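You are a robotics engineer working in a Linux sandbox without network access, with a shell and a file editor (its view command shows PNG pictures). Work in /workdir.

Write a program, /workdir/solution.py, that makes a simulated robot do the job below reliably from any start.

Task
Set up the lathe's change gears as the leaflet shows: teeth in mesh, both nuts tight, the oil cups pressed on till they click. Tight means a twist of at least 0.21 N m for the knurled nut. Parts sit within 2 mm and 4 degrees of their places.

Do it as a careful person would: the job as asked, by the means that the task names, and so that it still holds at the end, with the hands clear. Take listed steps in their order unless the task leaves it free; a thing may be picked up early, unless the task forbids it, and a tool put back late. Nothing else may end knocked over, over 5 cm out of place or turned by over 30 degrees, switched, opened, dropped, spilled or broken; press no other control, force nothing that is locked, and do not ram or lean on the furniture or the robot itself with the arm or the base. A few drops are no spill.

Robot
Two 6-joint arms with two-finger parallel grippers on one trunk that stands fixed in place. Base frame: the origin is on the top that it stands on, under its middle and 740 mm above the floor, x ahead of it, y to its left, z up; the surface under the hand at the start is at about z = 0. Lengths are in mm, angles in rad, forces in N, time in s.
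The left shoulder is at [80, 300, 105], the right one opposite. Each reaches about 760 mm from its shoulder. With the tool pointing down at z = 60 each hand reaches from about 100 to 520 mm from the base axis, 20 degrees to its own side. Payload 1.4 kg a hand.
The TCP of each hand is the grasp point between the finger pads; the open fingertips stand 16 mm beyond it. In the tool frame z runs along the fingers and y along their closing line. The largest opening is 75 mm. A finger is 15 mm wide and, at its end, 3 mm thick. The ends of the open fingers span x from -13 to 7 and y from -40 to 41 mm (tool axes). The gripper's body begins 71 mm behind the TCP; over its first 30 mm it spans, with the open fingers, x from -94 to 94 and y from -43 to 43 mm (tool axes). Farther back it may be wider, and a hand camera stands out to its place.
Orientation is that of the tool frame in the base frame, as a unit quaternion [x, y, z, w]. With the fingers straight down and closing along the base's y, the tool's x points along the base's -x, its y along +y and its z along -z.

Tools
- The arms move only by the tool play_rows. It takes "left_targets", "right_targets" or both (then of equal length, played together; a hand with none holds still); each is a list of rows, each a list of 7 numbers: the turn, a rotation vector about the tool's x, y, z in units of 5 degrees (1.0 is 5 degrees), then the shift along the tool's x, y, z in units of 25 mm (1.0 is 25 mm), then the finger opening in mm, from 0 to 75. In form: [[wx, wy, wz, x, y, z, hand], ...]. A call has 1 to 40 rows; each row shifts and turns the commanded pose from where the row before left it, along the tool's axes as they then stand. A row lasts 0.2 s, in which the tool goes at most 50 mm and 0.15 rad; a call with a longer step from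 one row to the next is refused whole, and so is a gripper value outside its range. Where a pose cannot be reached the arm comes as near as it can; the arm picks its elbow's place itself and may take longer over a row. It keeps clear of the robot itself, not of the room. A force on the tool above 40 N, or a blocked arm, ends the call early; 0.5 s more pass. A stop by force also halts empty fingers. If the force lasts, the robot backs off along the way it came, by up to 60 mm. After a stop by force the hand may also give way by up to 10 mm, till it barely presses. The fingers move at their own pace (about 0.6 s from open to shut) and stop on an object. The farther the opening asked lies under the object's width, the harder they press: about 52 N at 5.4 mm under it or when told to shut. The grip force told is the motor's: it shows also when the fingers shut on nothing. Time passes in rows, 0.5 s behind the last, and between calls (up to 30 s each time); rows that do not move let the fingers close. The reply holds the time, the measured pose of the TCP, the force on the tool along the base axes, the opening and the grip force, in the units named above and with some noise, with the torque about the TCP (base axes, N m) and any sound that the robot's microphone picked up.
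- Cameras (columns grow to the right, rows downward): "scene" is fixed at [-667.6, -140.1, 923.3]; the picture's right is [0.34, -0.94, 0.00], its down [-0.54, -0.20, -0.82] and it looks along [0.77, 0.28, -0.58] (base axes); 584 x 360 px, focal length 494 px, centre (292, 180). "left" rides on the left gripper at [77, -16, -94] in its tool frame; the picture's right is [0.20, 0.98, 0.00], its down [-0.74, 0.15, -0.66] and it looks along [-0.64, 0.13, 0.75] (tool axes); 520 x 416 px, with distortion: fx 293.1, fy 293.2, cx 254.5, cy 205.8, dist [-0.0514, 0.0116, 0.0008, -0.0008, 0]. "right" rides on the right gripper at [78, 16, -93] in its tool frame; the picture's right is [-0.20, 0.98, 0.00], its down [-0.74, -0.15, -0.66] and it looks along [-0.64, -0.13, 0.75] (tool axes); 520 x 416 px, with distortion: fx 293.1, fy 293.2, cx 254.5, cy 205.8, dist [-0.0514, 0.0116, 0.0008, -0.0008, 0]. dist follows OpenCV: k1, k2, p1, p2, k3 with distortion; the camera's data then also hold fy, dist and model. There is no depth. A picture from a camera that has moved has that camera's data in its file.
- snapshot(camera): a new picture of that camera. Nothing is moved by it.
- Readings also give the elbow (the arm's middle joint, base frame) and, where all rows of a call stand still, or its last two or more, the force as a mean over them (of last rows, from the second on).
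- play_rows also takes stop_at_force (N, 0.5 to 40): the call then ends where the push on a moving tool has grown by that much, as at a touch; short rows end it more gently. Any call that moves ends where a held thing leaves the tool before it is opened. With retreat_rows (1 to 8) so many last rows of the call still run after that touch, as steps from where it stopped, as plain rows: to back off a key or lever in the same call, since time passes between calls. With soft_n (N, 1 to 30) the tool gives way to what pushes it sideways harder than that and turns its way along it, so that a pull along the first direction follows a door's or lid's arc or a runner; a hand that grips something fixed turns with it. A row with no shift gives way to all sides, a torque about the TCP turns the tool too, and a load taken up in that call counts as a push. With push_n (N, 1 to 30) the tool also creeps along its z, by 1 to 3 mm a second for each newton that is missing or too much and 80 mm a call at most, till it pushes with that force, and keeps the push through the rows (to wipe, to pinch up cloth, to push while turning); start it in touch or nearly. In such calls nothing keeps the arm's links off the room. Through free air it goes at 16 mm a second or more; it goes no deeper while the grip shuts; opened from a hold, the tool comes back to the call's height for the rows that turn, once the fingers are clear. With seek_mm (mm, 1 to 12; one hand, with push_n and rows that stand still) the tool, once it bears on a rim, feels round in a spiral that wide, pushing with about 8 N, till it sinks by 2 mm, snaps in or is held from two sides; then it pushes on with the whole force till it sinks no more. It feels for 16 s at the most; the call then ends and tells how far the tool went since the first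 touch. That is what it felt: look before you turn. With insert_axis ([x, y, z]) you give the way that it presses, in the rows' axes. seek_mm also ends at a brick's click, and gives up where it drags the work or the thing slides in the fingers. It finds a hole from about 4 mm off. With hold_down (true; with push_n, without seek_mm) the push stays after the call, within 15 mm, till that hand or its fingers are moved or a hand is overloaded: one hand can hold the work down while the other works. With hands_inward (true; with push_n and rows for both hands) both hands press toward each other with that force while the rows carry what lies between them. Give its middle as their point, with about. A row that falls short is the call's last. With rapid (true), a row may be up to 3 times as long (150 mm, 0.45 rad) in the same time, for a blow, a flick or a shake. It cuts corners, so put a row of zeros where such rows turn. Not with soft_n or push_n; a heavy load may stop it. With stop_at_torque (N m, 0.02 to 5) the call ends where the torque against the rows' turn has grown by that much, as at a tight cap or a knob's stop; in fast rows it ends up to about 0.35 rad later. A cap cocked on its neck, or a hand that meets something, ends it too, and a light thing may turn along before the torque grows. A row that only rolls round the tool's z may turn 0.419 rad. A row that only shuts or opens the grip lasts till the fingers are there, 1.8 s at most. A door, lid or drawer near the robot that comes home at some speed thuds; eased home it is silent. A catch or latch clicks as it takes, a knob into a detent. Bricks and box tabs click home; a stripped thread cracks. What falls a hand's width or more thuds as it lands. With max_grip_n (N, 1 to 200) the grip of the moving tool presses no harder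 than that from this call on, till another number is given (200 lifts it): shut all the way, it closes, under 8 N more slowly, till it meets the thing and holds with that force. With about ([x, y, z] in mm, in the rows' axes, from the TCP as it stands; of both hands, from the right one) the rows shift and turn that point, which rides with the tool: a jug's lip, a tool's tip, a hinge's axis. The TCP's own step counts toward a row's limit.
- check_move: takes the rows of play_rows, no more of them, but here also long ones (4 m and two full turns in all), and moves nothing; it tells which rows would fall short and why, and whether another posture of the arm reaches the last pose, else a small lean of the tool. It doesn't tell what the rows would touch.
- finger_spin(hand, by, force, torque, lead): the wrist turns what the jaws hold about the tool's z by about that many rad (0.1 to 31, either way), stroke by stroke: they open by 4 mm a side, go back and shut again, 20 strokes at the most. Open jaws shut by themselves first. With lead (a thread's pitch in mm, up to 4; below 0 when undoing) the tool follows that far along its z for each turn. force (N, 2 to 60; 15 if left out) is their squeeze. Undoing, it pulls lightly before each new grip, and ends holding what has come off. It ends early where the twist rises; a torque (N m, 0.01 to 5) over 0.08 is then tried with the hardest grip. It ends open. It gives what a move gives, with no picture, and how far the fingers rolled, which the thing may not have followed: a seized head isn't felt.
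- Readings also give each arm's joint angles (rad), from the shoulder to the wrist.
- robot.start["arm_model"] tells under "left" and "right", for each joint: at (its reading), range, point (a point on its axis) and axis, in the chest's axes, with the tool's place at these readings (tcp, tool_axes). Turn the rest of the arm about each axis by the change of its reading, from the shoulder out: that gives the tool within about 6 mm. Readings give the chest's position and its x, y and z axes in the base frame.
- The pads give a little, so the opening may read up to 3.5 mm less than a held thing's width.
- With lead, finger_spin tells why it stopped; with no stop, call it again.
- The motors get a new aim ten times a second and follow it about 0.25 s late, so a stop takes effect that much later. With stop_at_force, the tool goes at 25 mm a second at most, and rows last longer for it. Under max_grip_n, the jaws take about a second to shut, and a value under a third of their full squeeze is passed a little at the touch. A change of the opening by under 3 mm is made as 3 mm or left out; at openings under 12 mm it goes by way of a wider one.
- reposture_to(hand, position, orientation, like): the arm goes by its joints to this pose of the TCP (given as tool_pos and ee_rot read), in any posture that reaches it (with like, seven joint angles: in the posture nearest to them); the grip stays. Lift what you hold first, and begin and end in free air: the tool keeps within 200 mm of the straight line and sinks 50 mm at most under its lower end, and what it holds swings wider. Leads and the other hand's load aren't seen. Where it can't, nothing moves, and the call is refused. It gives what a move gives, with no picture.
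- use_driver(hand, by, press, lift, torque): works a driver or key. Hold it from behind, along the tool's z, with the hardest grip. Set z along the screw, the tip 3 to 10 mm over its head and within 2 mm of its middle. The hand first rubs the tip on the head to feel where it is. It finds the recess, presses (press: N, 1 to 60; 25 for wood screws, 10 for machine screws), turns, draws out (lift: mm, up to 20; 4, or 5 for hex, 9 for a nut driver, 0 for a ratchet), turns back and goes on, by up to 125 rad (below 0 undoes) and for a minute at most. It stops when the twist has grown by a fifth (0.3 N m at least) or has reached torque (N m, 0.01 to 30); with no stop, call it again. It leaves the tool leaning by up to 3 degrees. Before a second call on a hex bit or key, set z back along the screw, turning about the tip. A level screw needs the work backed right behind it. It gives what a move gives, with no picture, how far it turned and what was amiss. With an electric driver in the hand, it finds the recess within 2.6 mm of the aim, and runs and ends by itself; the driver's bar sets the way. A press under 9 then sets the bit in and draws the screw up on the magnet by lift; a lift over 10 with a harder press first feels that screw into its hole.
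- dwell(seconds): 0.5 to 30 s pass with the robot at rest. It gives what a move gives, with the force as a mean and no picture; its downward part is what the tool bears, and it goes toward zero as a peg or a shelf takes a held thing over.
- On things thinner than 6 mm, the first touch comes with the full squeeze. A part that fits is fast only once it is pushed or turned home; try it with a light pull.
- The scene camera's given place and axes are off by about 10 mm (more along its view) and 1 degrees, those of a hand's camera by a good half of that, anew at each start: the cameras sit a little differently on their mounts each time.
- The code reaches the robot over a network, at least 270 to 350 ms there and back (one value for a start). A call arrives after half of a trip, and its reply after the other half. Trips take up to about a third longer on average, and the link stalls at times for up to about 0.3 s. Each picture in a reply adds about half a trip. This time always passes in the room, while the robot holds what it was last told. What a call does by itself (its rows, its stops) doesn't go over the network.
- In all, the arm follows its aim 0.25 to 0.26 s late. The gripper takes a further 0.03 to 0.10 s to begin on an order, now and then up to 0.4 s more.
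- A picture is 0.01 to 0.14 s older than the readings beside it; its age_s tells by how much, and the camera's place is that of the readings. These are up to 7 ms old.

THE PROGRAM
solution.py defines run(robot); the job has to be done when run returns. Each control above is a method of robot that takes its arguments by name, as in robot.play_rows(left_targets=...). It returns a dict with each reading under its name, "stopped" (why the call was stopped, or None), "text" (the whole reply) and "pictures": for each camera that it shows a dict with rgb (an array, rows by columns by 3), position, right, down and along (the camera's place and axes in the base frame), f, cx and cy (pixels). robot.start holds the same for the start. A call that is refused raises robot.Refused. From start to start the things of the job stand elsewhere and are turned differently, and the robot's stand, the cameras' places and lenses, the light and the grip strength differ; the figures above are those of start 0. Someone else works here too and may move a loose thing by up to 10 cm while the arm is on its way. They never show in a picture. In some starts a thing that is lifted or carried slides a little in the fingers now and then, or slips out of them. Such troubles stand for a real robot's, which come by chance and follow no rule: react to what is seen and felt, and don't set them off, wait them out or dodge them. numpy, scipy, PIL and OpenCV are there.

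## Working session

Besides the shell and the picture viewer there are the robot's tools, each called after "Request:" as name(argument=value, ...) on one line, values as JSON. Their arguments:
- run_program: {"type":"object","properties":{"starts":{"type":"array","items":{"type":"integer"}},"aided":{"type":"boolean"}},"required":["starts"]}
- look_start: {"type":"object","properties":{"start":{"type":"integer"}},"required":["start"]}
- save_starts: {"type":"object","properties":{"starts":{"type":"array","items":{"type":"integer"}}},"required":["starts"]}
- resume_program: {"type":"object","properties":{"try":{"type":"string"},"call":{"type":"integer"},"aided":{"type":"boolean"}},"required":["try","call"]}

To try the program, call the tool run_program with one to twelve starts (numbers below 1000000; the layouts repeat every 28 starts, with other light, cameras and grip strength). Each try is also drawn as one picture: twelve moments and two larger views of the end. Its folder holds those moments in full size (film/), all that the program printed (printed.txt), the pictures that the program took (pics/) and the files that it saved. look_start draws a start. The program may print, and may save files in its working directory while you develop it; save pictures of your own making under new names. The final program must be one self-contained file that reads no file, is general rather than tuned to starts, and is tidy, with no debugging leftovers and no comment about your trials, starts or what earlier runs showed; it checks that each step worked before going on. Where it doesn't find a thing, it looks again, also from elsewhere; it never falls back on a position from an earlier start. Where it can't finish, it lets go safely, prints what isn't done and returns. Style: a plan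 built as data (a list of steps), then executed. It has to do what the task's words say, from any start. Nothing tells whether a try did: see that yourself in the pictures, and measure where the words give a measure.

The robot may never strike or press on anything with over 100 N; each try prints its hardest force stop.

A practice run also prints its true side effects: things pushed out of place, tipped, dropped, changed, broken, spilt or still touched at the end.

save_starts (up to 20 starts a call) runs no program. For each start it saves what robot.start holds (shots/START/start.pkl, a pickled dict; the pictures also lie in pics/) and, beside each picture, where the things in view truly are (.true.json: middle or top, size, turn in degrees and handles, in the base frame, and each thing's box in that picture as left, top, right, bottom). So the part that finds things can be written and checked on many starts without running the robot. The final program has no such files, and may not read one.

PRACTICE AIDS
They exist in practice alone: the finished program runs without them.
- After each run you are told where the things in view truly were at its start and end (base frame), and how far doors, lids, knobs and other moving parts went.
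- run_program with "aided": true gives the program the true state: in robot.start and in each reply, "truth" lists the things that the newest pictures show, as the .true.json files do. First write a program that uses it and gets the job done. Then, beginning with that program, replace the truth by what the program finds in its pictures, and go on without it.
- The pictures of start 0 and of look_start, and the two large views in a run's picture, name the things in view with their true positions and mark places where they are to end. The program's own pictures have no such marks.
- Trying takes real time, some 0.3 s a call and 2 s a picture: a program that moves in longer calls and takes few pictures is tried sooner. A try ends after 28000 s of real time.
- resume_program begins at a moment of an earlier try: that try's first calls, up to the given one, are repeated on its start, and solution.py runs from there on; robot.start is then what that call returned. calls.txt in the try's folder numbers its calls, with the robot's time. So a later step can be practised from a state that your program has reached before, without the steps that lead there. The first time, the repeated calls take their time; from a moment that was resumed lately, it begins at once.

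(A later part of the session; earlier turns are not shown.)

```bash
cd /workdir && ls && wc -l src/*.py dev/*.py
```

```text
allt.pkl
build.py
dev
exp
lib.py
pics
runs
sheet.py
shots
solution.py
src
start0
summ.py
summ2.py
view
  150 src/01_math.py
  148 src/02_kit.py
  235 src/03_picture.py
   44 src/04_belief.py
  171 src/05_arm.py
   75 src/06_bench.py
   54 dev/common.py
  101 dev/probe.py
   12 dev/t1.py
   21 dev/t2.py
   12 dev/t3.py
   48 dev/tw.py
 1071 total
```

```bash
cd /workdir && cat src/01_math.py src/02_kit.py src/03_picture.py
```

```text
import itertools
from dataclasses import dataclass, field

import cv2
import numpy as np
from scipy.spatial.transform import Rotation

UP = np.array([0.0, 0.0, 1.0])


# ---------------------------------------------------------------- poses

def turn(vector):
    """The rotation matrix of a rotation vector."""
    return cv2.Rodrigues(np.asarray(vector, float))[0]


def turn_of(matrix):
    """The rotation vector of a rotation matrix."""
    return Rotation.from_matrix(matrix).as_rotvec()


def pose(position=(0, 0, 0), rotation=None):
    """A 4 x 4 pose."""
    result = np.eye(4)
    result[:3, 3] = position
    if rotation is not None:
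        result[:3, :3] = rotation
    return result


def upright(x, y, z=0.0, yaw=0.0):
    return pose((x, y, z), turn(UP * yaw))


def inverse(frame):
    return pose(-frame[:3, :3].T @ frame[:3, 3], frame[:3, :3].T)


def apply(frame, points):
    return np.asarray(points, float) @ frame[:3, :3].T + frame[:3, 3]


def twisted(frame, twist):
    """The pose after a turn and a shift (six numbers) in its own axes."""
    return frame @ pose(twist[3:], turn(twist[:3]))


def twist_between(first, second):
    step = inverse(first) @ second
    return np.r_[turn_of(step[:3, :3]), step[:3, 3]]


def shifted(frame, shift):
    return pose(shift) @ frame


def skew(vector):
    return np.cross(np.eye(3), vector)


def adjoint(frame):
    """Takes a twist in the frame's own axes to the axes that the frame is given in."""
    rotation = frame[:3, :3]
    return np.block([[rotation, np.zeros((3, 3))], [skew(frame[:3, 3]) @ rotation, rotation]])


def unit(vectors):
    return vectors / np.maximum(np.linalg.norm(vectors, axis=-1, keepdims=True), 1e-9)


def wrap(angle, period=2 * np.pi):
    return (angle + period / 2) % period - period / 2


def yaw_of(frame):
    return np.arctan2(frame[1, 0], frame[0, 0])


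def lean_of(frame):
    """The angle between the frame's z and the vertical, in degrees."""
    return np.degrees(np.arccos(np.clip(frame[2, 2], -1, 1)))


def hand_axes(heading, tilt):
    """Tool axes with a level closing line, the fingers leaning by tilt toward heading (rad)."""
    return turn(UP * heading) @ turn([0, -tilt, 0]) @ np.diag([-1.0, 1.0, -1.0])


# ---------------------------------------------------------------- kinematics

class Chain:
    """The six moving joints of one arm, from the robot's own arm model."""

    MOVING = [0, 1, 3, 4, 5, 6]
    SQUARE = np.array([0, 0, np.pi / 2, np.pi / 2, np.pi / 2, 0])

    def __init__(self, model, chest):
        self.home = np.array(model["at"])[self.MOVING]
        self.limits = np.array(model["range"])[self.MOVING]
        self.points = np.array(model["point"])[self.MOVING] + chest
        self.axes = unit(np.array(model["axis"])[self.MOVING])
        self.tool = pose(np.array(model["tcp"]) + chest,
                         Rotation.from_matrix(np.array(model["tool_axes"]).T).as_matrix())
        tool, points, axes = self.links(self.SQUARE)
        self.base = points[0]
        self.signs = np.sign([axes[0, 2], axes[4, 0], axes[5, 2]])
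        wrist = np.array([points[5, 0], self.base[1], points[4, 2]])
        self.wrist_in_tool = apply(inverse(tool), wrist)
        self.square_axes = tool[:3, :3]
        self.shoulder, self.upper, self.fore, self.neck = (
            complex(v[0], v[2]) for v in
            (points[1] - self.base, points[2] - points[1], points[3] - points[2], wrist - points[3]))

    def links(self, q):
        """The tool's pose, and a point and the direction of each joint's axis."""
        frame, points, axes = np.eye(4), [], []
        for point, axis, angle in zip(self.points, self.axes, q - self.home):
            points.append(apply(frame, point))
            axes.append(frame[:3, :3] @ axis)
            rotation = turn(axis * angle)
            frame = frame @ pose(point - rotation @ point, rotation)
        return frame @ self.tool, np.array(points), np.array(axes)

    def forward(self, q):
        return self.links(q)[0]

    def joints(self, tool):
        """The joint angles of a tool pose, limits aside; None if the arm is too short."""
        wrist = apply(tool, self.wrist_in_tool) - self.base
        swing = np.arctan2(wrist[1], wrist[0])
        r = turn(-UP * swing) @ tool[:3, :3] @ self.square_axes.T
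        pitch = np.arctan2(r[0, 2], r[2, 2])
        side, roll = -np.arcsin(np.clip(r[1, 2], -1, 1)), np.arctan2(r[1, 0], r[1, 1])
        reach = complex(np.hypot(*wrist[:2]), wrist[2]) - self.neck * np.exp(-1j * pitch) - self.shoulder
        a, b = abs(self.upper), abs(self.fore)
        bend = (abs(reach) ** 2 - a * a - b * b) / (2 * a * b)
        if abs(bend) > 1:
            return None
        elbow = np.arccos(bend) + np.angle(self.fore / self.upper)
        lift = np.angle((self.upper + self.fore * np.exp(-1j * elbow)) / reach)
        return self.SQUARE + [self.signs[0] * swing, lift, elbow, pitch - lift - elbow,
                              self.signs[1] * side, self.signs[2] * roll]

    def margin(self, q):
        """How far the joints are from their limits and the elbow from straight (rad)."""
        if q is None:
            return -1.0
        straight = self.SQUARE[2] + np.angle(self.fore / self.upper)
        return min((q - self.limits[:, 0]).min(), (self.limits[:, 1] - q).min(), (q[2] - straight) / 3)


# ---------------------------------------------------------------- the things

@dataclass(frozen=True)
class Kind:
    """The shape of one sort of thing, standing on z = 0 (mm)."""
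    name: str
    colour: str
    rounds: tuple = ()      # upright cylinders: x, radius, bottom, top, bore radius
    slab: tuple = ()        # bottom, top, then for each end: x, half width, corner radius
    teeth: int = 0          # cut into the first of the rounds
    grip: tuple = ()        # width between the pads, lowest height for the fingertips
    mass: float = 0.02      # kg

    @property
    def height(self):
        return max([top for _, _, _, top, _ in self.rounds] + list(self.slab[1:2]))

    @property
    def radius(self):
        return float(np.hypot(*self.slab[3][:2])) if self.slab else self.rounds[0][1]

    @property
    def middle(self):
        return UP * (self.slab[1] if self.slab else self.height / 2)


MODULE = 2.5
STUDS = {"A": -70.6, "B": -7.6, "C": 55.4}


def gear(name, colour, teeth, mass):
    rounds = (0, (teeth + 2) * MODULE / 2 - 0.2, 1, 12.5, 0), (0, 14.9, 12.5, 23.7, 9)
    return Kind(name, colour, rounds, teeth=teeth, grip=(30, 14.5), mass=mass)


def stud(x, neck, top):
    return (x, 15.5, 16.5, 18.7, 0), (x, 5.9, 18.7, 71, 0), (x, 4.9, 71, neck, 0), (x, 3.45, neck, top, 0)


PLATE = Kind("gear plate", "teal", stud(STUDS["A"], 89.6, 105.7) + stud(STUDS["B"], 81.4, 91.5)
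             + stud(STUDS["C"], 89.6, 105.7), slab=(1.7, 16.5, (-112.6, 50.5, 20.3), (112.2, 56.8, 30.5)))
BUSHING = Kind("bushing", "bronze", ((0, 13.8, 1, 3.4, 0), (0, 8.8, 3.4, 50.8, 6.1)), grip=(17.6, 26), mass=0.06)
STEEL = gear("steel gear", "steel", 18, 0.18)
IRON = gear("iron gear", "black", 32, 0.5)
BRASS = gear("brass gear", "brass", 16, 0.16)
FIBER = gear("fiber gear", "fiber", 34, 0.11)
SPACER = Kind("spacer", "blue", ((0, 13.8, 1, 23.7, 9),), grip=(27.5, 8))
BAR = Kind("tie bar", "red", tuple((x, 5, 8, 8, 5) for x in (-63, 0, 63)),
           slab=(0.8, 8, (-80, 12, 0.1), (80, 12, 0.1)), grip=(24, 0), mass=0.2)
WASHER = Kind("washer", "steel", ((0, 12.9, 1, 3.9, 5.2),), grip=(25.6, -2))
NUT = Kind("knurled nut", "black", ((0, 15.7, 1, 14.1, 5.1),), grip=(31.2, 3), mass=0.06)
CUP = Kind("oil cup", "brass", ((0, 6.8, 1, 17.7, 0),), grip=(14, 5))


def ring(x, radius, z, angles):
    """Points of a level circle, with its direction at each."""
    cos, sin = np.cos(angles), np.sin(angles)
    return np.c_[x + radius * cos, radius * sin, z + 0 * cos], np.c_[-sin, cos, 0 * cos]


def stroke(start, end, count):
    """Points of a straight edge, with its direction at each."""
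    start, end = np.asarray(start, float), np.asarray(end, float)
    along = (np.arange(count)[:, None] + 0.5) / count
    return start + (end - start) * along, np.tile(unit(end - start), (count, 1))


def slab_corners(slab, z):
    corners, (back, front) = [], slab[2:]
    for quarter, ((x, width, radius), side) in enumerate(((front, 1), (back, 1), (back, -1), (front, -1))):
        angles = (quarter + np.linspace(0.05, 0.95, 7 if radius > 1 else 1)) * np.pi / 2
        corners.append(ring(x - np.sign(x) * radius, radius, z, angles)[0] + [0, side * (width - radius), 0])
    return np.vstack(corners)


def tooth_edges(kind):
    """The flanks and tips of the teeth round the upper face; a tooth points along x."""
    _, tip, _, face, _ = kind.rounds[0]
    middles = np.arange(kind.teeth) * 2 * np.pi / kind.teeth
    edges = [ring(0, tip, face, middles)]
    for side in (1, -1):
        points, across = ring(0, tip - MODULE, face, middles + side * 0.47 * np.pi / kind.teeth)
        edges.append((points, unit(points * [1, 1, 0]) * 0.94 - side * across * 0.34))
    return edges


def outline(kind, eye, teeth):
    """Points and directions of the edges that may show from an eye given in the thing's own frame."""
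    edges = tooth_edges(kind) if teeth and kind.teeth else []
    for x, radius, bottom, top, bore in kind.rounds[bool(kind.teeth):]:
        facing = np.arctan2(eye[1], eye[0] - x)
        angles = facing + np.linspace(0, 2 * np.pi, 24 if radius > 6 or bore else 10, endpoint=False)
        end = top if eye[2] > (top + bottom) / 2 else bottom
        edges.append(ring(x, radius, end, angles))
        if 0 < bore < radius:
            edges.append(ring(x, bore, end, angles))
        if top - bottom > 3:
            edges.append(ring(x, radius, top + bottom - end, angles))
        if top - bottom > 5:
            half = np.arccos(min(0.99, radius / np.hypot(eye[0] - x, eye[1])))
            for foot in ring(x, radius, 0, facing + np.array([half, -half]))[0]:
                edges.append(stroke(foot + UP * bottom, foot + UP * top, int(min(3 + (top - bottom) / 4, 10))))
    for z in kind.slab[:2]:
        corners = slab_corners(kind.slab, z)
        for start, end in zip(corners, np.roll(corners, -1, axis=0)):
            length = np.linalg.norm(end - start)
            if length > 1:
                edges.append(stroke(start, end, int(np.clip(length / 5, 1, 26))))
    return np.vstack([e[0] for e in edges]), np.vstack([e[1] for e in edges])


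def solids(kind):
    """Clouds of points whose hulls make up the thing."""
    angles = np.linspace(0, 2 * np.pi, 16, endpoint=False)
    clouds = [np.vstack([slab_corners(kind.slab, z) for z in kind.slab[:2]])] if kind.slab else []
    for number, (x, radius, bottom, top, _) in enumerate(() if kind.slab else kind.rounds):
        radius -= 1.5 * bool(kind.teeth and not number)
        clouds.append(np.vstack([ring(x, radius, z, angles)[0] for z in (bottom, top)]))
    return clouds


def crossing(starts, ways, low, high):
    """The stretch of each ray (0 at its start, 1 at its end) that lies between two levels."""
    ways = np.where(np.abs(ways) < 1e-6, 1e-6, ways)
    first, second = (low - starts) / ways, (high - starts) / ways
    return np.maximum(np.minimum(first, second), 0), np.minimum(np.maximum(first, second), 1)


def hides(kind, frame, points, eye, slack):
    """Which points the thing hides from the eye, when grown by slack."""
    starts, eye = apply(inverse(frame), points), apply(inverse(frame), eye)
    ways, hidden = eye - starts, np.zeros(len(points), bool)
    for number, (x, radius, bottom, top, _) in enumerate(kind.rounds):
        radius -= 2.25 * MODULE * bool(kind.teeth and not number and slack < 0)
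        enter, leave = crossing(starts[:, 2], ways[:, 2], bottom - min(slack, 0), top + slack)
        flat, level = starts[:, :2] - [x, 0], ways[:, :2]
        nearest = np.clip(-(flat * level).sum(1) / ((level ** 2).sum(1) + 1e-9), enter, leave)
        hidden |= (leave > enter) & (top > bottom) & (
            np.linalg.norm(flat + nearest[:, None] * level, axis=1) < radius + slack)
    if kind.slab:
        enter, leave = crossing(starts[:, 2], ways[:, 2], kind.slab[0] - min(slack, 0), kind.slab[1] + slack)
        corners = slab_corners(kind.slab, 0)
        outward = unit(np.cross(np.roll(corners, -1, axis=0) - corners, UP))
        enters, leaves = crossing(starts @ outward.T, ways @ outward.T, -1e4, (corners * outward).sum(1) + slack)
        hidden |= np.minimum(leave, leaves.min(1)) > np.maximum(enter, enters.max(1))
    return hidden


# ---------------------------------------------------------------- pictures

# Ranges of log(red / green), log(blue / green) and log brightness, each less that of the wooden top.
COLOURS = {
    "teal": ((-2, -0.27), (0.08, 0.4), (-1.6, 0.5)),
    "blue": ((-2, -0.18), (0.4, 2), (-2, 0.5)),
    "red": ((0.45, 3), (-0.1, 0.6), (-2, 0.5)),
    "fiber": ((0.14, 0.65), (-0.17, 0.35), (-2.2, 0.3)),
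    "bronze": ((0.14, 0.8), (-3, -0.2), (-2.2, 1)),
    "brass": ((-0.14, 0.24), (-3, -0.22), (-2, 1)),
    "steel": ((-0.3, -0.05), (0.13, 0.5), (-1.1, 1.5)),
    "black": ((-0.35, 0.02), (0.1, 0.6), (-4, -0.55)),
}


def tints(rgb):
    logs = np.log(cv2.GaussianBlur(rgb.astype(np.float32), (0, 0), 1.0) + 6)
    return np.dstack([logs[..., 0] - logs[..., 1], logs[..., 2] - logs[..., 1], logs.mean(2)])


def camera_of(data):
    """The pose that a picture reports for its camera."""
    axes = np.array([data["right"], data["down"], data["along"]]).T
    return pose(data["position"], Rotation.from_matrix(axes).as_matrix())


class Picture:
    """One picture, with the place of its camera and a mask of what is not hidden by the hand."""

    def __init__(self, data, camera):
        self.rgb, self.camera = np.asarray(data["rgb"]), camera
        self.focal = np.array([data["f"], data.get("fy", data["f"])])
        self.centre = np.array([data["cx"], data["cy"]])
        self.dist = np.array(data.get("dist", np.zeros(5)), float)
        self.clear = np.ones(self.rgb.shape[:2], bool)
        self.tints, self.wood, self.stains = tints(self.rgb), np.zeros(3), {}
        root = np.sqrt(self.rgb.astype(np.float32) + 4) * 22
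        self.sharp, self.soft = (cv2.GaussianBlur(root, (0, 0), blur) for blur in (0.6, 1.2))

    @property
    def eye(self):
        return self.camera[:3, 3]

    def depth(self, points):
        return (points - self.eye) @ self.camera[:3, 2]

    def project(self, points):
        local = (np.atleast_2d(points) - self.eye) @ self.camera[:3, :3]
        x, y = np.clip(local[:, :2] / np.maximum(local[:, 2:], 1), -2.5, 2.5).T
        k1, k2, p1, p2 = self.dist[:4]
        square = x * x + y * y
        scale = 1 + k1 * square + k2 * square ** 2
        return np.c_[x * scale + 2 * p1 * x * y + p2 * (square + 2 * x * x),
                     y * scale + 2 * p2 * x * y + p1 * (square + 2 * y * y)] * self.focal + self.centre

    def on_level(self, pixels, z):
        """Where the rays of these pixels meet a level plane; far off if they do not."""
        flat = (np.atleast_2d(pixels) - self.centre) / self.focal
        flat = cv2.undistortPoints(flat[None].astype(np.float64), np.eye(3), self.dist).reshape(-1, 2)
        rays = np.c_[flat, np.ones(len(flat))] @ self.camera[:3, :3].T
        return self.eye + rays * ((z - self.eye[2]) / np.minimum(rays[:, 2], -1e-3))[:, None]

    def frames(self, points):
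        pixels = self.project(points)
        inside = (pixels > 4) & (pixels < np.array(self.clear.shape[::-1]) - 5)
        return inside.all(1) & (self.depth(np.atleast_2d(points)) > 30)

    def shows(self, points):
        inside = self.frames(points)
        column, row = np.round(self.project(points)[inside]).astype(int).T
        inside[inside] = self.clear[row, column]
        return inside

    def cover(self, clouds, grow):
        """Masks the hulls of clouds of points."""
        mask = np.zeros(self.clear.shape, np.uint8)
        for cloud in clouds:
            if (self.depth(cloud) > 10).all():
                cv2.fillConvexPoly(mask, cv2.convexHull(np.round(self.project(cloud)).astype(np.int32)), 1)
        self.clear &= cv2.dilate(mask, np.ones((2 * grow + 1,) * 2, np.uint8)) == 0

    def stain(self, colour):
        """How well each pixel agrees with a colour, from 0 to 1."""
        if colour not in self.stains:
            agreement = np.ones(self.clear.shape, np.float32)
            for values, (low, high), soft in zip(np.moveaxis(self.tints - self.wood, 2, 0),
                                                 COLOURS[colour], (0.08, 0.1, 0.3)):
                agreement *= np.clip(np.minimum(values - low, high - values) / soft + 0.5, 0, 1)
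            self.stains[colour] = agreement
        return self.stains[colour]

    def edges(self, pixels, normals, reach, brighter=False):
        """The offset along each normal of the most likely edge, and whether there is one."""
        span = np.ceil(reach.max()) + 1
        steps = np.arange(-span, span + 0.1, 0.5)
        places = (pixels[:, None] + steps[None, :, None] * normals[:, None]).astype(np.float32)
        values = cv2.remap(self.sharp if span < 8 else self.soft, places[..., 0], places[..., 1],
                           cv2.INTER_LINEAR, borderMode=cv2.BORDER_REPLICATE)
        change = values[:, 2:] - values[:, :-2]
        slope = np.maximum(change.sum(2), 0) / np.sqrt(3) if brighter else np.linalg.norm(change, axis=2)
        peak = (slope[:, 1:-1] >= slope[:, 2:]) & (slope[:, 1:-1] > slope[:, :-2])
        merit = np.sqrt(slope[:, 1:-1]) * peak * np.exp(-(steps[2:-2] / reach[:, None]) ** 2)
        best, each = merit.argmax(1) + 1, np.arange(len(pixels))
        before, at, after = (slope[each, best + k] for k in (-1, 0, 1))
        offset = steps[best + 1] + np.clip(0.25 * (before - after) / np.minimum(before - 2 * at + after, -1e-6), -0.5, 0.5)
        return offset, (at > 6) & peak.any(1) & (np.abs(offset) < reach + 0.5)


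def match(picture, kind, frame, reach):
    """Slides a thing's silhouette over the pixels of its colour: the best score, and the frame there."""
    clouds = [apply(frame, cloud) for cloud in solids(kind)]
    if min(picture.depth(cloud).min() for cloud in clouds) < 20:
        return 0.0, frame
    hulls = [picture.project(cloud) for cloud in clouds]
    low, high = np.vstack(hulls).min(0), np.vstack(hulls).max(0)
    scale = min(1.0, 48 / (high - low).max())
    rim = int(np.clip(0.14 * (high - low).min() * scale, 2, 5))
    corner = np.floor(low - (rim + 1) / scale)
    size = np.ceil((high - corner) * scale).astype(int) + rim + 2
    inside = np.zeros(size[::-1], np.uint8)
    for hull in hulls:
        cv2.fillConvexPoly(inside, cv2.convexHull(np.round((hull - corner) * scale * 8).astype(np.int32)), 1, shift=3)
    around = cv2.dilate(inside, cv2.getStructuringElement(cv2.MORPH_ELLIPSE, (2 * rim + 1,) * 2)) - inside
    room = int(reach * scale * picture.focal[0] / picture.depth(frame[:3, 3])) + 2
    window = np.c_[np.eye(2) * scale, room - corner * scale]
    clear = cv2.warpAffine(picture.clear.astype(np.float32), window, tuple(size + 2 * room))
    stain = cv2.warpAffine(picture.stain(kind.colour), window, tuple(size + 2 * room)) * clear
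    inner, outer = (cv2.matchTemplate(stain, part, cv2.TM_CCORR)
                    / np.maximum(cv2.matchTemplate(clear, part, cv2.TM_CCORR), share * part.sum())
                    for part, share in ((inside.astype(np.float32), 0.7), (around.astype(np.float32), 0.3)))
    _, score, _, best = cv2.minMaxLoc(inner - outer)
    middle = apply(frame, kind.middle)
    pixel = picture.project(middle) + (np.array(best) - room) / scale
    return score, shifted(frame, picture.on_level(pixel, middle[2])[0] - middle)


def nudged(frame, twist):
    """The frame after a turn about its origin and a shift, both in the base's axes."""
    return pose(frame[:3, 3] + twist[3:], turn(twist[:3]) @ frame[:3, :3])


def nudge_between(first, second):
    return np.r_[turn_of(second[:3, :3] @ first[:3, :3].T), second[:3, 3] - first[:3, 3]]


@dataclass
class Fit:
    """Where a picture shows a thing, how surely, and what share of its edges were found."""
    frame: np.ndarray
    information: np.ndarray
    pull: np.ndarray
    quality: float
    count: int


def fit_edges(picture, edges_of, frame, spread, reaches, brighter=False):
    """Moves a frame, within its spread, until its edges lie on those of the picture."""
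    start, stiffness = frame, np.linalg.inv(spread)
    for reach in reaches:
        points, directions = edges_of(frame)
        if len(points) < 6:
            return Fit(start, np.zeros((6, 6)), np.zeros(6), 0.0, 0)
        pixels = picture.project(points)
        along = unit(picture.project(points + 0.1 * directions) - pixels)
        normals = np.c_[along[:, 1], -along[:, 0]]
        slopes = np.column_stack([((picture.project(points + 0.1 * axis) - pixels) * normals).sum(1) * 10
                                  for axis in np.eye(3)])
        slopes = np.c_[np.cross(points - frame[:3, 3], slopes), slopes]
        offsets, found = picture.edges(pixels, normals, np.full(len(points), float(reach)), brighter)
        step, drift = np.zeros(6), nudge_between(start, frame)
        for width in (reach / 2, reach / 3, reach / 4):
            weights = found / (1 + ((offsets - slopes @ step) / width) ** 2) / (0.7 + reach / 5) ** 2
            information = slopes.T @ (weights[:, None] * slopes)
            step = np.linalg.solve(information + stiffness, slopes.T @ (weights * offsets) - stiffness @ drift)
        frame = nudged(frame, step)
    left = offsets - slopes @ step
    return Fit(frame, information, slopes.T @ (weights * left), np.mean(found & (np.abs(left) < 0.7)), len(points))


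def fit_thing(picture, kind, frame, spread, reaches, others=(), teeth=False, shows=None):
    """Fits a thing's outline, less what it, the hand and the others (kind, frame) hide."""
    def edges_of(frame):
        points, directions = outline(kind, apply(inverse(frame), picture.eye), teeth)
        points, directions = apply(frame, points), directions @ frame[:3, :3].T
        shown = (shows or picture.shows)(points) & ~hides(kind, frame, points, picture.eye, -0.1)
        for other, place in others:
            shown[shown] = ~hides(other, place, points[shown], picture.eye, 1.0)
        return points[shown], directions[shown]
    return fit_edges(picture, edges_of, frame, spread, reaches)


def spread_of(lean, yaw, level, height):
    return np.diag(np.array([lean, lean, yaw, level, level, height]) ** 2)


# ---------------------------------------------------------------- the hand in its own camera

FINGER = np.array([(8.2, 2.3, 15.8), (9.1, 6.7, -12.9), (10, 20.7, -48.8), (10, 24, -75), (-46, 0, -75),
                   (-46.3, 1.4, -35.6), (-5.9, -0.3, 14.1), (6.5, 0, 16.2)])
FINGER_EDGES = ((0, 1, 10), (1, 2, 12), (7, 0, 2), (5, 6, 16), (6, 7, 4))


def finger_corners(gap, side):
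    return (FINGER + [0, gap / 2, 0]) * [1, side, 1]


def find_mount(picture, gap):
    """The camera's pose in the frame of the fingers, from a picture whose camera is given in that frame."""
    def edges_of(frame):
        edges = []
        for side, (first, last, count) in itertools.product((1, -1), FINGER_EDGES):
            start, end = finger_corners(gap, side)[[first, last][::side]]
            edges.append(stroke(0.88 * start + 0.12 * end, 0.12 * start + 0.88 * end, count))
        return apply(frame, np.vstack([e[0] for e in edges])), np.vstack([e[1] for e in edges]) @ frame[:3, :3].T
    lever = np.block([[np.eye(3), np.zeros((3, 3))], [skew(picture.eye), np.eye(3)]])
    spread = lever @ spread_of(0.02, 0.02, 12, 12) @ lever.T
    starts = [np.zeros(3)] + [picture.camera[:3, axis] * 8 * way for axis in (0, 1) for way in (1, -1)]
    best = max((fit_edges(picture, edges_of, pose(start), spread, (30, 20, 12, 8, 5, 3, 2, 2), brighter=True)
                for start in starts), key=lambda fit: fit.quality)
    return inverse(best.frame) @ picture.camera, best.quality


def mask_hand(picture, tool, gap):
    corners = [apply(tool, finger_corners(gap, side)) for side in (1, -1)]
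    picture.cover([finger[part] for finger in corners for part in ([0, 1, 5, 6, 7], [1, 2, 3, 4, 5])], grow=3)
    picture.clear[picture.clear.shape[0] * 5 // 6:] = False


def before_fingers(points, eye, gap):
    """Which points (tool frame) lie in front of the fingers or in sight between them."""
    share = np.maximum((11 - points[:, 0]) / (eye[0] - points[:, 0]), 0)
    passing = points[:, 1] + share * (eye[1] - points[:, 1])
    return (points[:, 0] > 11) | (np.maximum(np.abs(points[:, 1]), np.abs(passing)) < gap / 2 - 0.5)
```

```bash
cd /workdir && cat src/04_belief.py src/05_arm.py src/06_bench.py
```

```text
# ---------------------------------------------------------------- what is believed

class Belief:
    """One Kalman filter over the errors of both arms and the places of all things."""

    def __init__(self):
        self.mean, self.spread = np.zeros(0), np.zeros((0, 0))

    def add(self, sigmas):
        slot = slice(len(self.mean), len(self.mean) + len(sigmas))
        self.mean, self.spread = np.pad(self.mean, (0, len(sigmas))), np.pad(self.spread, (0, len(sigmas)))
        self.forget(slot, sigmas)
        return slot

    def forget(self, slot, sigmas):
        self.mean[slot] = self.spread[slot] = self.spread[:, slot] = 0
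        self.spread[slot, slot] = np.diag(np.square(sigmas))

    def learn(self, slopes, noise, information, pull):
        shared = self.spread @ slopes.T
        gain = shared @ np.linalg.inv(np.eye(len(pull)) + information @ (slopes @ shared + noise))
        self.mean += gain @ pull
        self.spread -= gain @ information @ shared.T
        self.spread = (self.spread + self.spread.T) / 2


class Thing:
    """A thing on the table, in a hand or on the plate."""

    RESTING = (0.003, 0.003, 0.2, 20, 20, 0.3)

    def __init__(self, belief, kind, frame):
        self.belief, self.kind, self.anchor = belief, kind, frame
        self.slot = belief.add(self.RESTING)

    @property
    def frame(self):
        return nudged(self.anchor, self.belief.mean[self.slot])

    def put(self, frame, sigmas=RESTING):
        self.anchor = frame
        self.belief.forget(self.slot, sigmas)


# ---------------------------------------------------------------- one arm

class Failure(Exception):
    """A step did not work."""


class Arm:
    """An arm with its camera: where it truly is, and how to move it there."""

    DEAD_BAND = np.array([0.005, 0.015, 0.013, 0.013, 0.015, 0.014])
    FINEST = np.array([0.001, 0.002, 0.002, 0.002, 0.003, 0.005])
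    PLAY = (0.002, 0.0025, 0.0025, 0.003, 0.003, 0.003)

    def __init__(self, robot, side, belief):
        self.robot, self.side, self.belief = robot, side, belief
        self.chain = Chain(robot.start["arm_model"][side], np.array(robot.start["chest position"]))
        self.offsets, self.play_slot = belief.add([0.03] * 6), belief.add(self.PLAY)
        self.sag, self.load_sag = belief.add([0.003, 0.005, 0.02, 0.02]), belief.add([0.003, 0.004, 0.01, 0.01])
        self.stand, self.wrist = belief.add([0.015] * 3 + [4] * 3), belief.add([0.04] * 3 + [4] * 3)
        self.held, self.in_hand, self.woods = None, np.eye(4), []
        self.read(robot.start)
        self.command, self.opening = self.q.copy(), min(self.gap, 75.0)
        self.told_mount = inverse(self.chain.forward(self.q)) @ camera_of(robot.start["pictures"][side])
        self.mount = self.told_mount

    def read(self, reply):
        told = pose(reply[self.side + "_tool_pos"], Rotation.from_quat(reply[self.side + "_ee_rot"]).as_matrix())
        q = self.chain.joints(told)
        self.q = np.array(reply[self.side + "_joint angles"])[Chain.MOVING] if q is None else q
        self.gap, self.force = reply[self.side + "_finger_gap"], np.array(reply[self.side + "_wrist_force"])
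        self.reply = reply

    # ---- where it truly is

    def torques(self, q):
        """What the arm's own weight and its load put on joints two to five (N m)."""
        tool, points, axes = self.chain.links(q)
        middles = np.array([points[1] + points[2], points[2] + points[3], 2 * points[4], points[5] + tool[:3, 3]]) / 2
        levers = np.cross(np.vstack([middles, tool[:3, 3]])[None] - points[1:5, None], UP * -0.0098)
        moments = np.einsum("jmk,jk->jm", levers, axes[1:5])
        carried = np.array([[1, 1, 0.5, 0.8], [0, 1, 0.5, 0.8], [0, 0, 0.5, 0.8], [0, 0, 0, 0.8]])
        return (moments[:, :4] * carried).sum(1), moments[:, 4] * (self.held.kind.mass if self.held else 0)

    def bend(self, q):
        mean, (own, load) = self.belief.mean, self.torques(q)
        return mean[self.offsets] + np.r_[0, mean[self.sag] * own + mean[self.load_sag] * load, 0]

    def footing(self):
        foot = pose(self.chain.base)
        return twisted(foot, self.belief.mean[self.stand]) @ inverse(foot)

    def tool_at(self, q):
        return self.footing() @ twisted(self.chain.forward(q + self.bend(q)), self.belief.mean[self.wrist])

    @property
    def tool(self):
        return self.tool_at(self.q + self.belief.mean[self.play_slot])

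    def joints_for(self, tool):
        """The readings at which the fingers truly stand at this pose; None if out of reach."""
        flange = inverse(self.footing()) @ tool @ inverse(twisted(np.eye(4), self.belief.mean[self.wrist]))
        bent = self.chain.joints(flange)
        return None if bent is None else bent - self.bend(bent - self.belief.mean[self.offsets])

    def slopes(self, origin):
        """How the hand's pose, taken about a point, changes with each number of the belief."""
        def screws(axes, points):
            return np.vstack([axes.T, np.cross(axes, origin - points).T])

        def body(frame):
            return np.hstack([screws(frame[:3, :3].T, frame[:3, 3]), np.vstack([np.zeros((3, 3)), frame[:3, :3]])])
        _, points, axes = self.chain.links(self.q + self.bend(self.q))
        joints, (own, load) = screws(axes, points), self.torques(self.q)
        slopes = np.zeros((6, len(self.belief.mean)))
        slopes[:, self.offsets] = slopes[:, self.play_slot] = joints
        slopes[:, self.sag], slopes[:, self.load_sag] = joints[:, 1:5] * own, joints[:, 1:5] * load
        slopes[:, self.stand], slopes[:, self.wrist] = body(pose(self.chain.base)), body(self.tool)
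        return slopes

    # ---- its camera

    def picture(self):
        data = self.robot.snapshot(camera=self.side)["pictures"][self.side]
        q = self.chain.joints(camera_of(data) @ inverse(self.told_mount))
        self.q = self.q if q is None else q
        return self.develop(data)

    def develop(self, data):
        picture = Picture(data, self.tool @ self.mount)
        mask_hand(picture, self.tool, self.gap)
        tint = picture.tints[::4, ::4][picture.clear[::4, ::4]]
        wooden = (tint[:, 0] > 0.02) & (tint[:, 0] < 0.3) & (tint[:, 1] < -0.1) & (tint[:, 1] > -0.5)
        if wooden.mean() > 0.2:
            self.woods.append(np.median(tint[wooden], axis=0))
        picture.wood = np.median(self.woods, axis=0) if self.woods else np.array([0.12, -0.24, 4.97])
        return picture

    # ---- moving

    def call(self, control, **arguments):
        self.read(getattr(self.robot, control)(**arguments))
        self.belief.forget(self.play_slot, self.PLAY)
        return self.reply

    def row(self, twist):
        return [float(value) for value in np.r_[twist[:3] / np.radians(5), twist[3:] / 25, self.opening]]

    def play(self, path, **options):
        """Commands one row for each set of joint angles; tells whether nothing stopped it."""
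        for first in range(0, len(path), 40):
            tools = [self.chain.forward(q) for q in [self.command, *path[first:first + 40]]]
            rows = [self.row(twist_between(a, b)) for a, b in zip(tools, tools[1:])]
            self.command = np.array(path[first:first + 40][-1])
            if self.call("play_rows", **{self.side + "_targets": rows}, **options)["stopped"]:
                self.resume()
                return False
        return True

    def resume(self):
        """Takes the command to be within the joints' dead band of the readings."""
        self.command = self.q + np.clip(self.command - self.q, -1.3 * self.DEAD_BAND, 1.3 * self.DEAD_BAND)

    def steps(self, stations, pace=30.0):
        """Rows' worth of joint angles from the command through the stations, at most pace mm each."""
        path = []
        for start, end in zip([self.command, *stations], stations):
            tools = [self.chain.forward(start + (end - start) * share) for share in np.linspace(0, 1, 5)]
            twists = np.array([twist_between(a, b) for a, b in zip(tools, tools[1:])]) * 4
            count = int(max(np.linalg.norm(twists[:, 3:], axis=1).max() / pace,
                            np.linalg.norm(twists[:, :3], axis=1).max() / min(0.12, pace / 150))) + 1
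            path += [start + (end - start) * (k + 1) / count for k in range(count)]
        return path

    def leading(self, start, end):
        """The command that brings the joints from start to end against their friction."""
        return end + np.where(np.abs(end - start) > self.FINEST, np.sign(end - start) * 0.85 * self.DEAD_BAND,
                              np.clip(self.command - self.q, -0.85 * self.DEAD_BAND, 0.85 * self.DEAD_BAND))

    def go(self, stations, pace=30.0, **options):
        """Moves through sets of joint angles."""
        self.resume()
        leads = [self.leading(a, b) for a, b in zip([self.q, *stations], stations)]
        return self.play(self.steps(leads, pace), **options)

    def reach(self, tool):
        q = self.joints_for(tool)
        if self.chain.margin(q) < 0.01:
            raise Failure(f"the {self.side} hand cannot reach {np.round(tool[:3, 3])}")
        return q

    def line(self, end, start=None):
        """Joint angles along a straight line of the hand."""
        start = self.tool if start is None else start
        twist = nudge_between(start, end)
        count = int(max(np.linalg.norm(twist[3:]) / 20, np.linalg.norm(twist[:3]) / 0.2)) + 1
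        return [self.reach(nudged(start, twist * (k + 1) / count)) for k in range(count)]

    def settle(self, tool, within=1.0, tries=6):
        """Nudges the hand until it stands at a pose; returns what is left, in mm."""
        for attempt in range(tries + 1):
            miss = nudge_between(self.tool_at(self.q), tool)
            left = np.linalg.norm(miss * [30, 30, 15, 1, 1, 0.5])
            if left < within * (1 + 0.1 * attempt) or attempt == tries:
                return left
            self.go([self.reach(tool)], pace=5.0)

    def grip(self, opening, **options):
        self.opening = float(np.clip(opening, 0, 75))
        self.play([self.command], **options)


# ---------------------------------------------------------------- the bench and what is seen on it

class Bench:
    """The arms and the things, kept up to date from pictures."""

    FIT_NOISE = spread_of(0.002, 0.002, 0.15, 0.25)

    def __init__(self, robot):
        self.robot, self.belief = robot, Belief()
        self.arms = [Arm(robot, side, self.belief) for side in ("left", "right")]
        self.plate, self.loose, self.fitted = None, [], []

    def shapes(self, but=None):
        """Kind and frame of every known thing."""
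        shapes = [(thing.kind, thing.frame) for thing in [self.plate, *self.loose] if thing not in (None, but)]
        shapes += [(kind, self.plate.frame @ place) for kind, place in self.fitted]
        return shapes + [(arm.held.kind, arm.tool @ arm.in_hand) for arm in self.arms if arm.held not in (None, but)]

    def in_front(self, picture, thing, frame):
        """The other things that may hide some of this one."""
        def off_sight(kind, other):
            way = frame[:3, 3] - picture.eye
            share = np.clip((other[:3, 3] - picture.eye) @ way / (way @ way), 0, 1)
            return np.linalg.norm(other[:3, 3] - picture.eye - share * way) - kind.radius - kind.height
        return [shape for shape in self.shapes(but=thing) if off_sight(*shape) < thing.kind.radius]

    def measure(self, arm, picture, thing):
        """Looks for a thing where it is expected, and learns from it. Tells whether it was there."""
        kind, expected = thing.kind, thing.frame
        slopes = -arm.slopes(expected[:3, 3])
        slopes[:, thing.slot] = np.eye(6)
        spread = slopes @ self.belief.spread @ slopes.T + self.FIT_NOISE
        doubt, frame = np.sqrt(np.trace(spread[3:, 3:])), expected
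        if doubt > 3:
            for reach in (min(2.5 * doubt, 40), 5):
                score, frame = match(picture, kind, frame, reach)
            if score < 0.25:
                return False
        reaches = (14, 10, 7, 5, 3, 2, 2) if kind.slab and doubt > 3 else (5, 3, 2, 2)
        fit = fit_thing(picture, kind, frame, spread, reaches, self.in_front(picture, thing, frame))
        self.last = fit
        if fit.quality < 0.5 or fit.count < 15:
            return False
        self.belief.learn(slopes, self.FIT_NOISE, fit.information,
                          fit.information @ nudge_between(expected, fit.frame) + fit.pull)
        picture.camera = arm.tool @ arm.mount
        return True

    def measure_held(self, arm, picture):
        """Finds how the held thing sits between the fingers."""
        tool = arm.tool
        into_tool = inverse(tool)

        def shows(points):
            between = before_fingers(apply(into_tool, points), arm.mount[:3, 3], arm.gap)
            return picture.shows(points) | (between & picture.frames(points))
        pinch = tool @ pose((0, 0, 10))
        frame = tool @ arm.in_hand
        lever = adjoint(shifted(pinch, -frame[:3, 3]))
        spread = lever @ np.diag(np.square([0.015, 0.04, 0.015, 2, 0.4, 1.5])) @ lever.T
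        fit = fit_thing(picture, arm.held.kind, frame, spread, (6, 4, 3, 2, 2), shows=shows)
        self.last = fit
        if fit.quality > 0.5:
            arm.in_hand = into_tool @ fit.frame
        return fit.quality > 0.5


def grasp_pose(kind, frame, heading, tilt):
    """The tool's pose with the fingertips on either side of a standing thing."""
    axes = hand_axes(heading, tilt)
    position = frame[:3, 3] - axes @ [4.5 * tilt, 0, 12]
    position[2] = frame[2, 3] + kind.grip[1] + 16 * np.cos(tilt) + 7 * abs(np.sin(tilt))
    return pose(position, axes)
```

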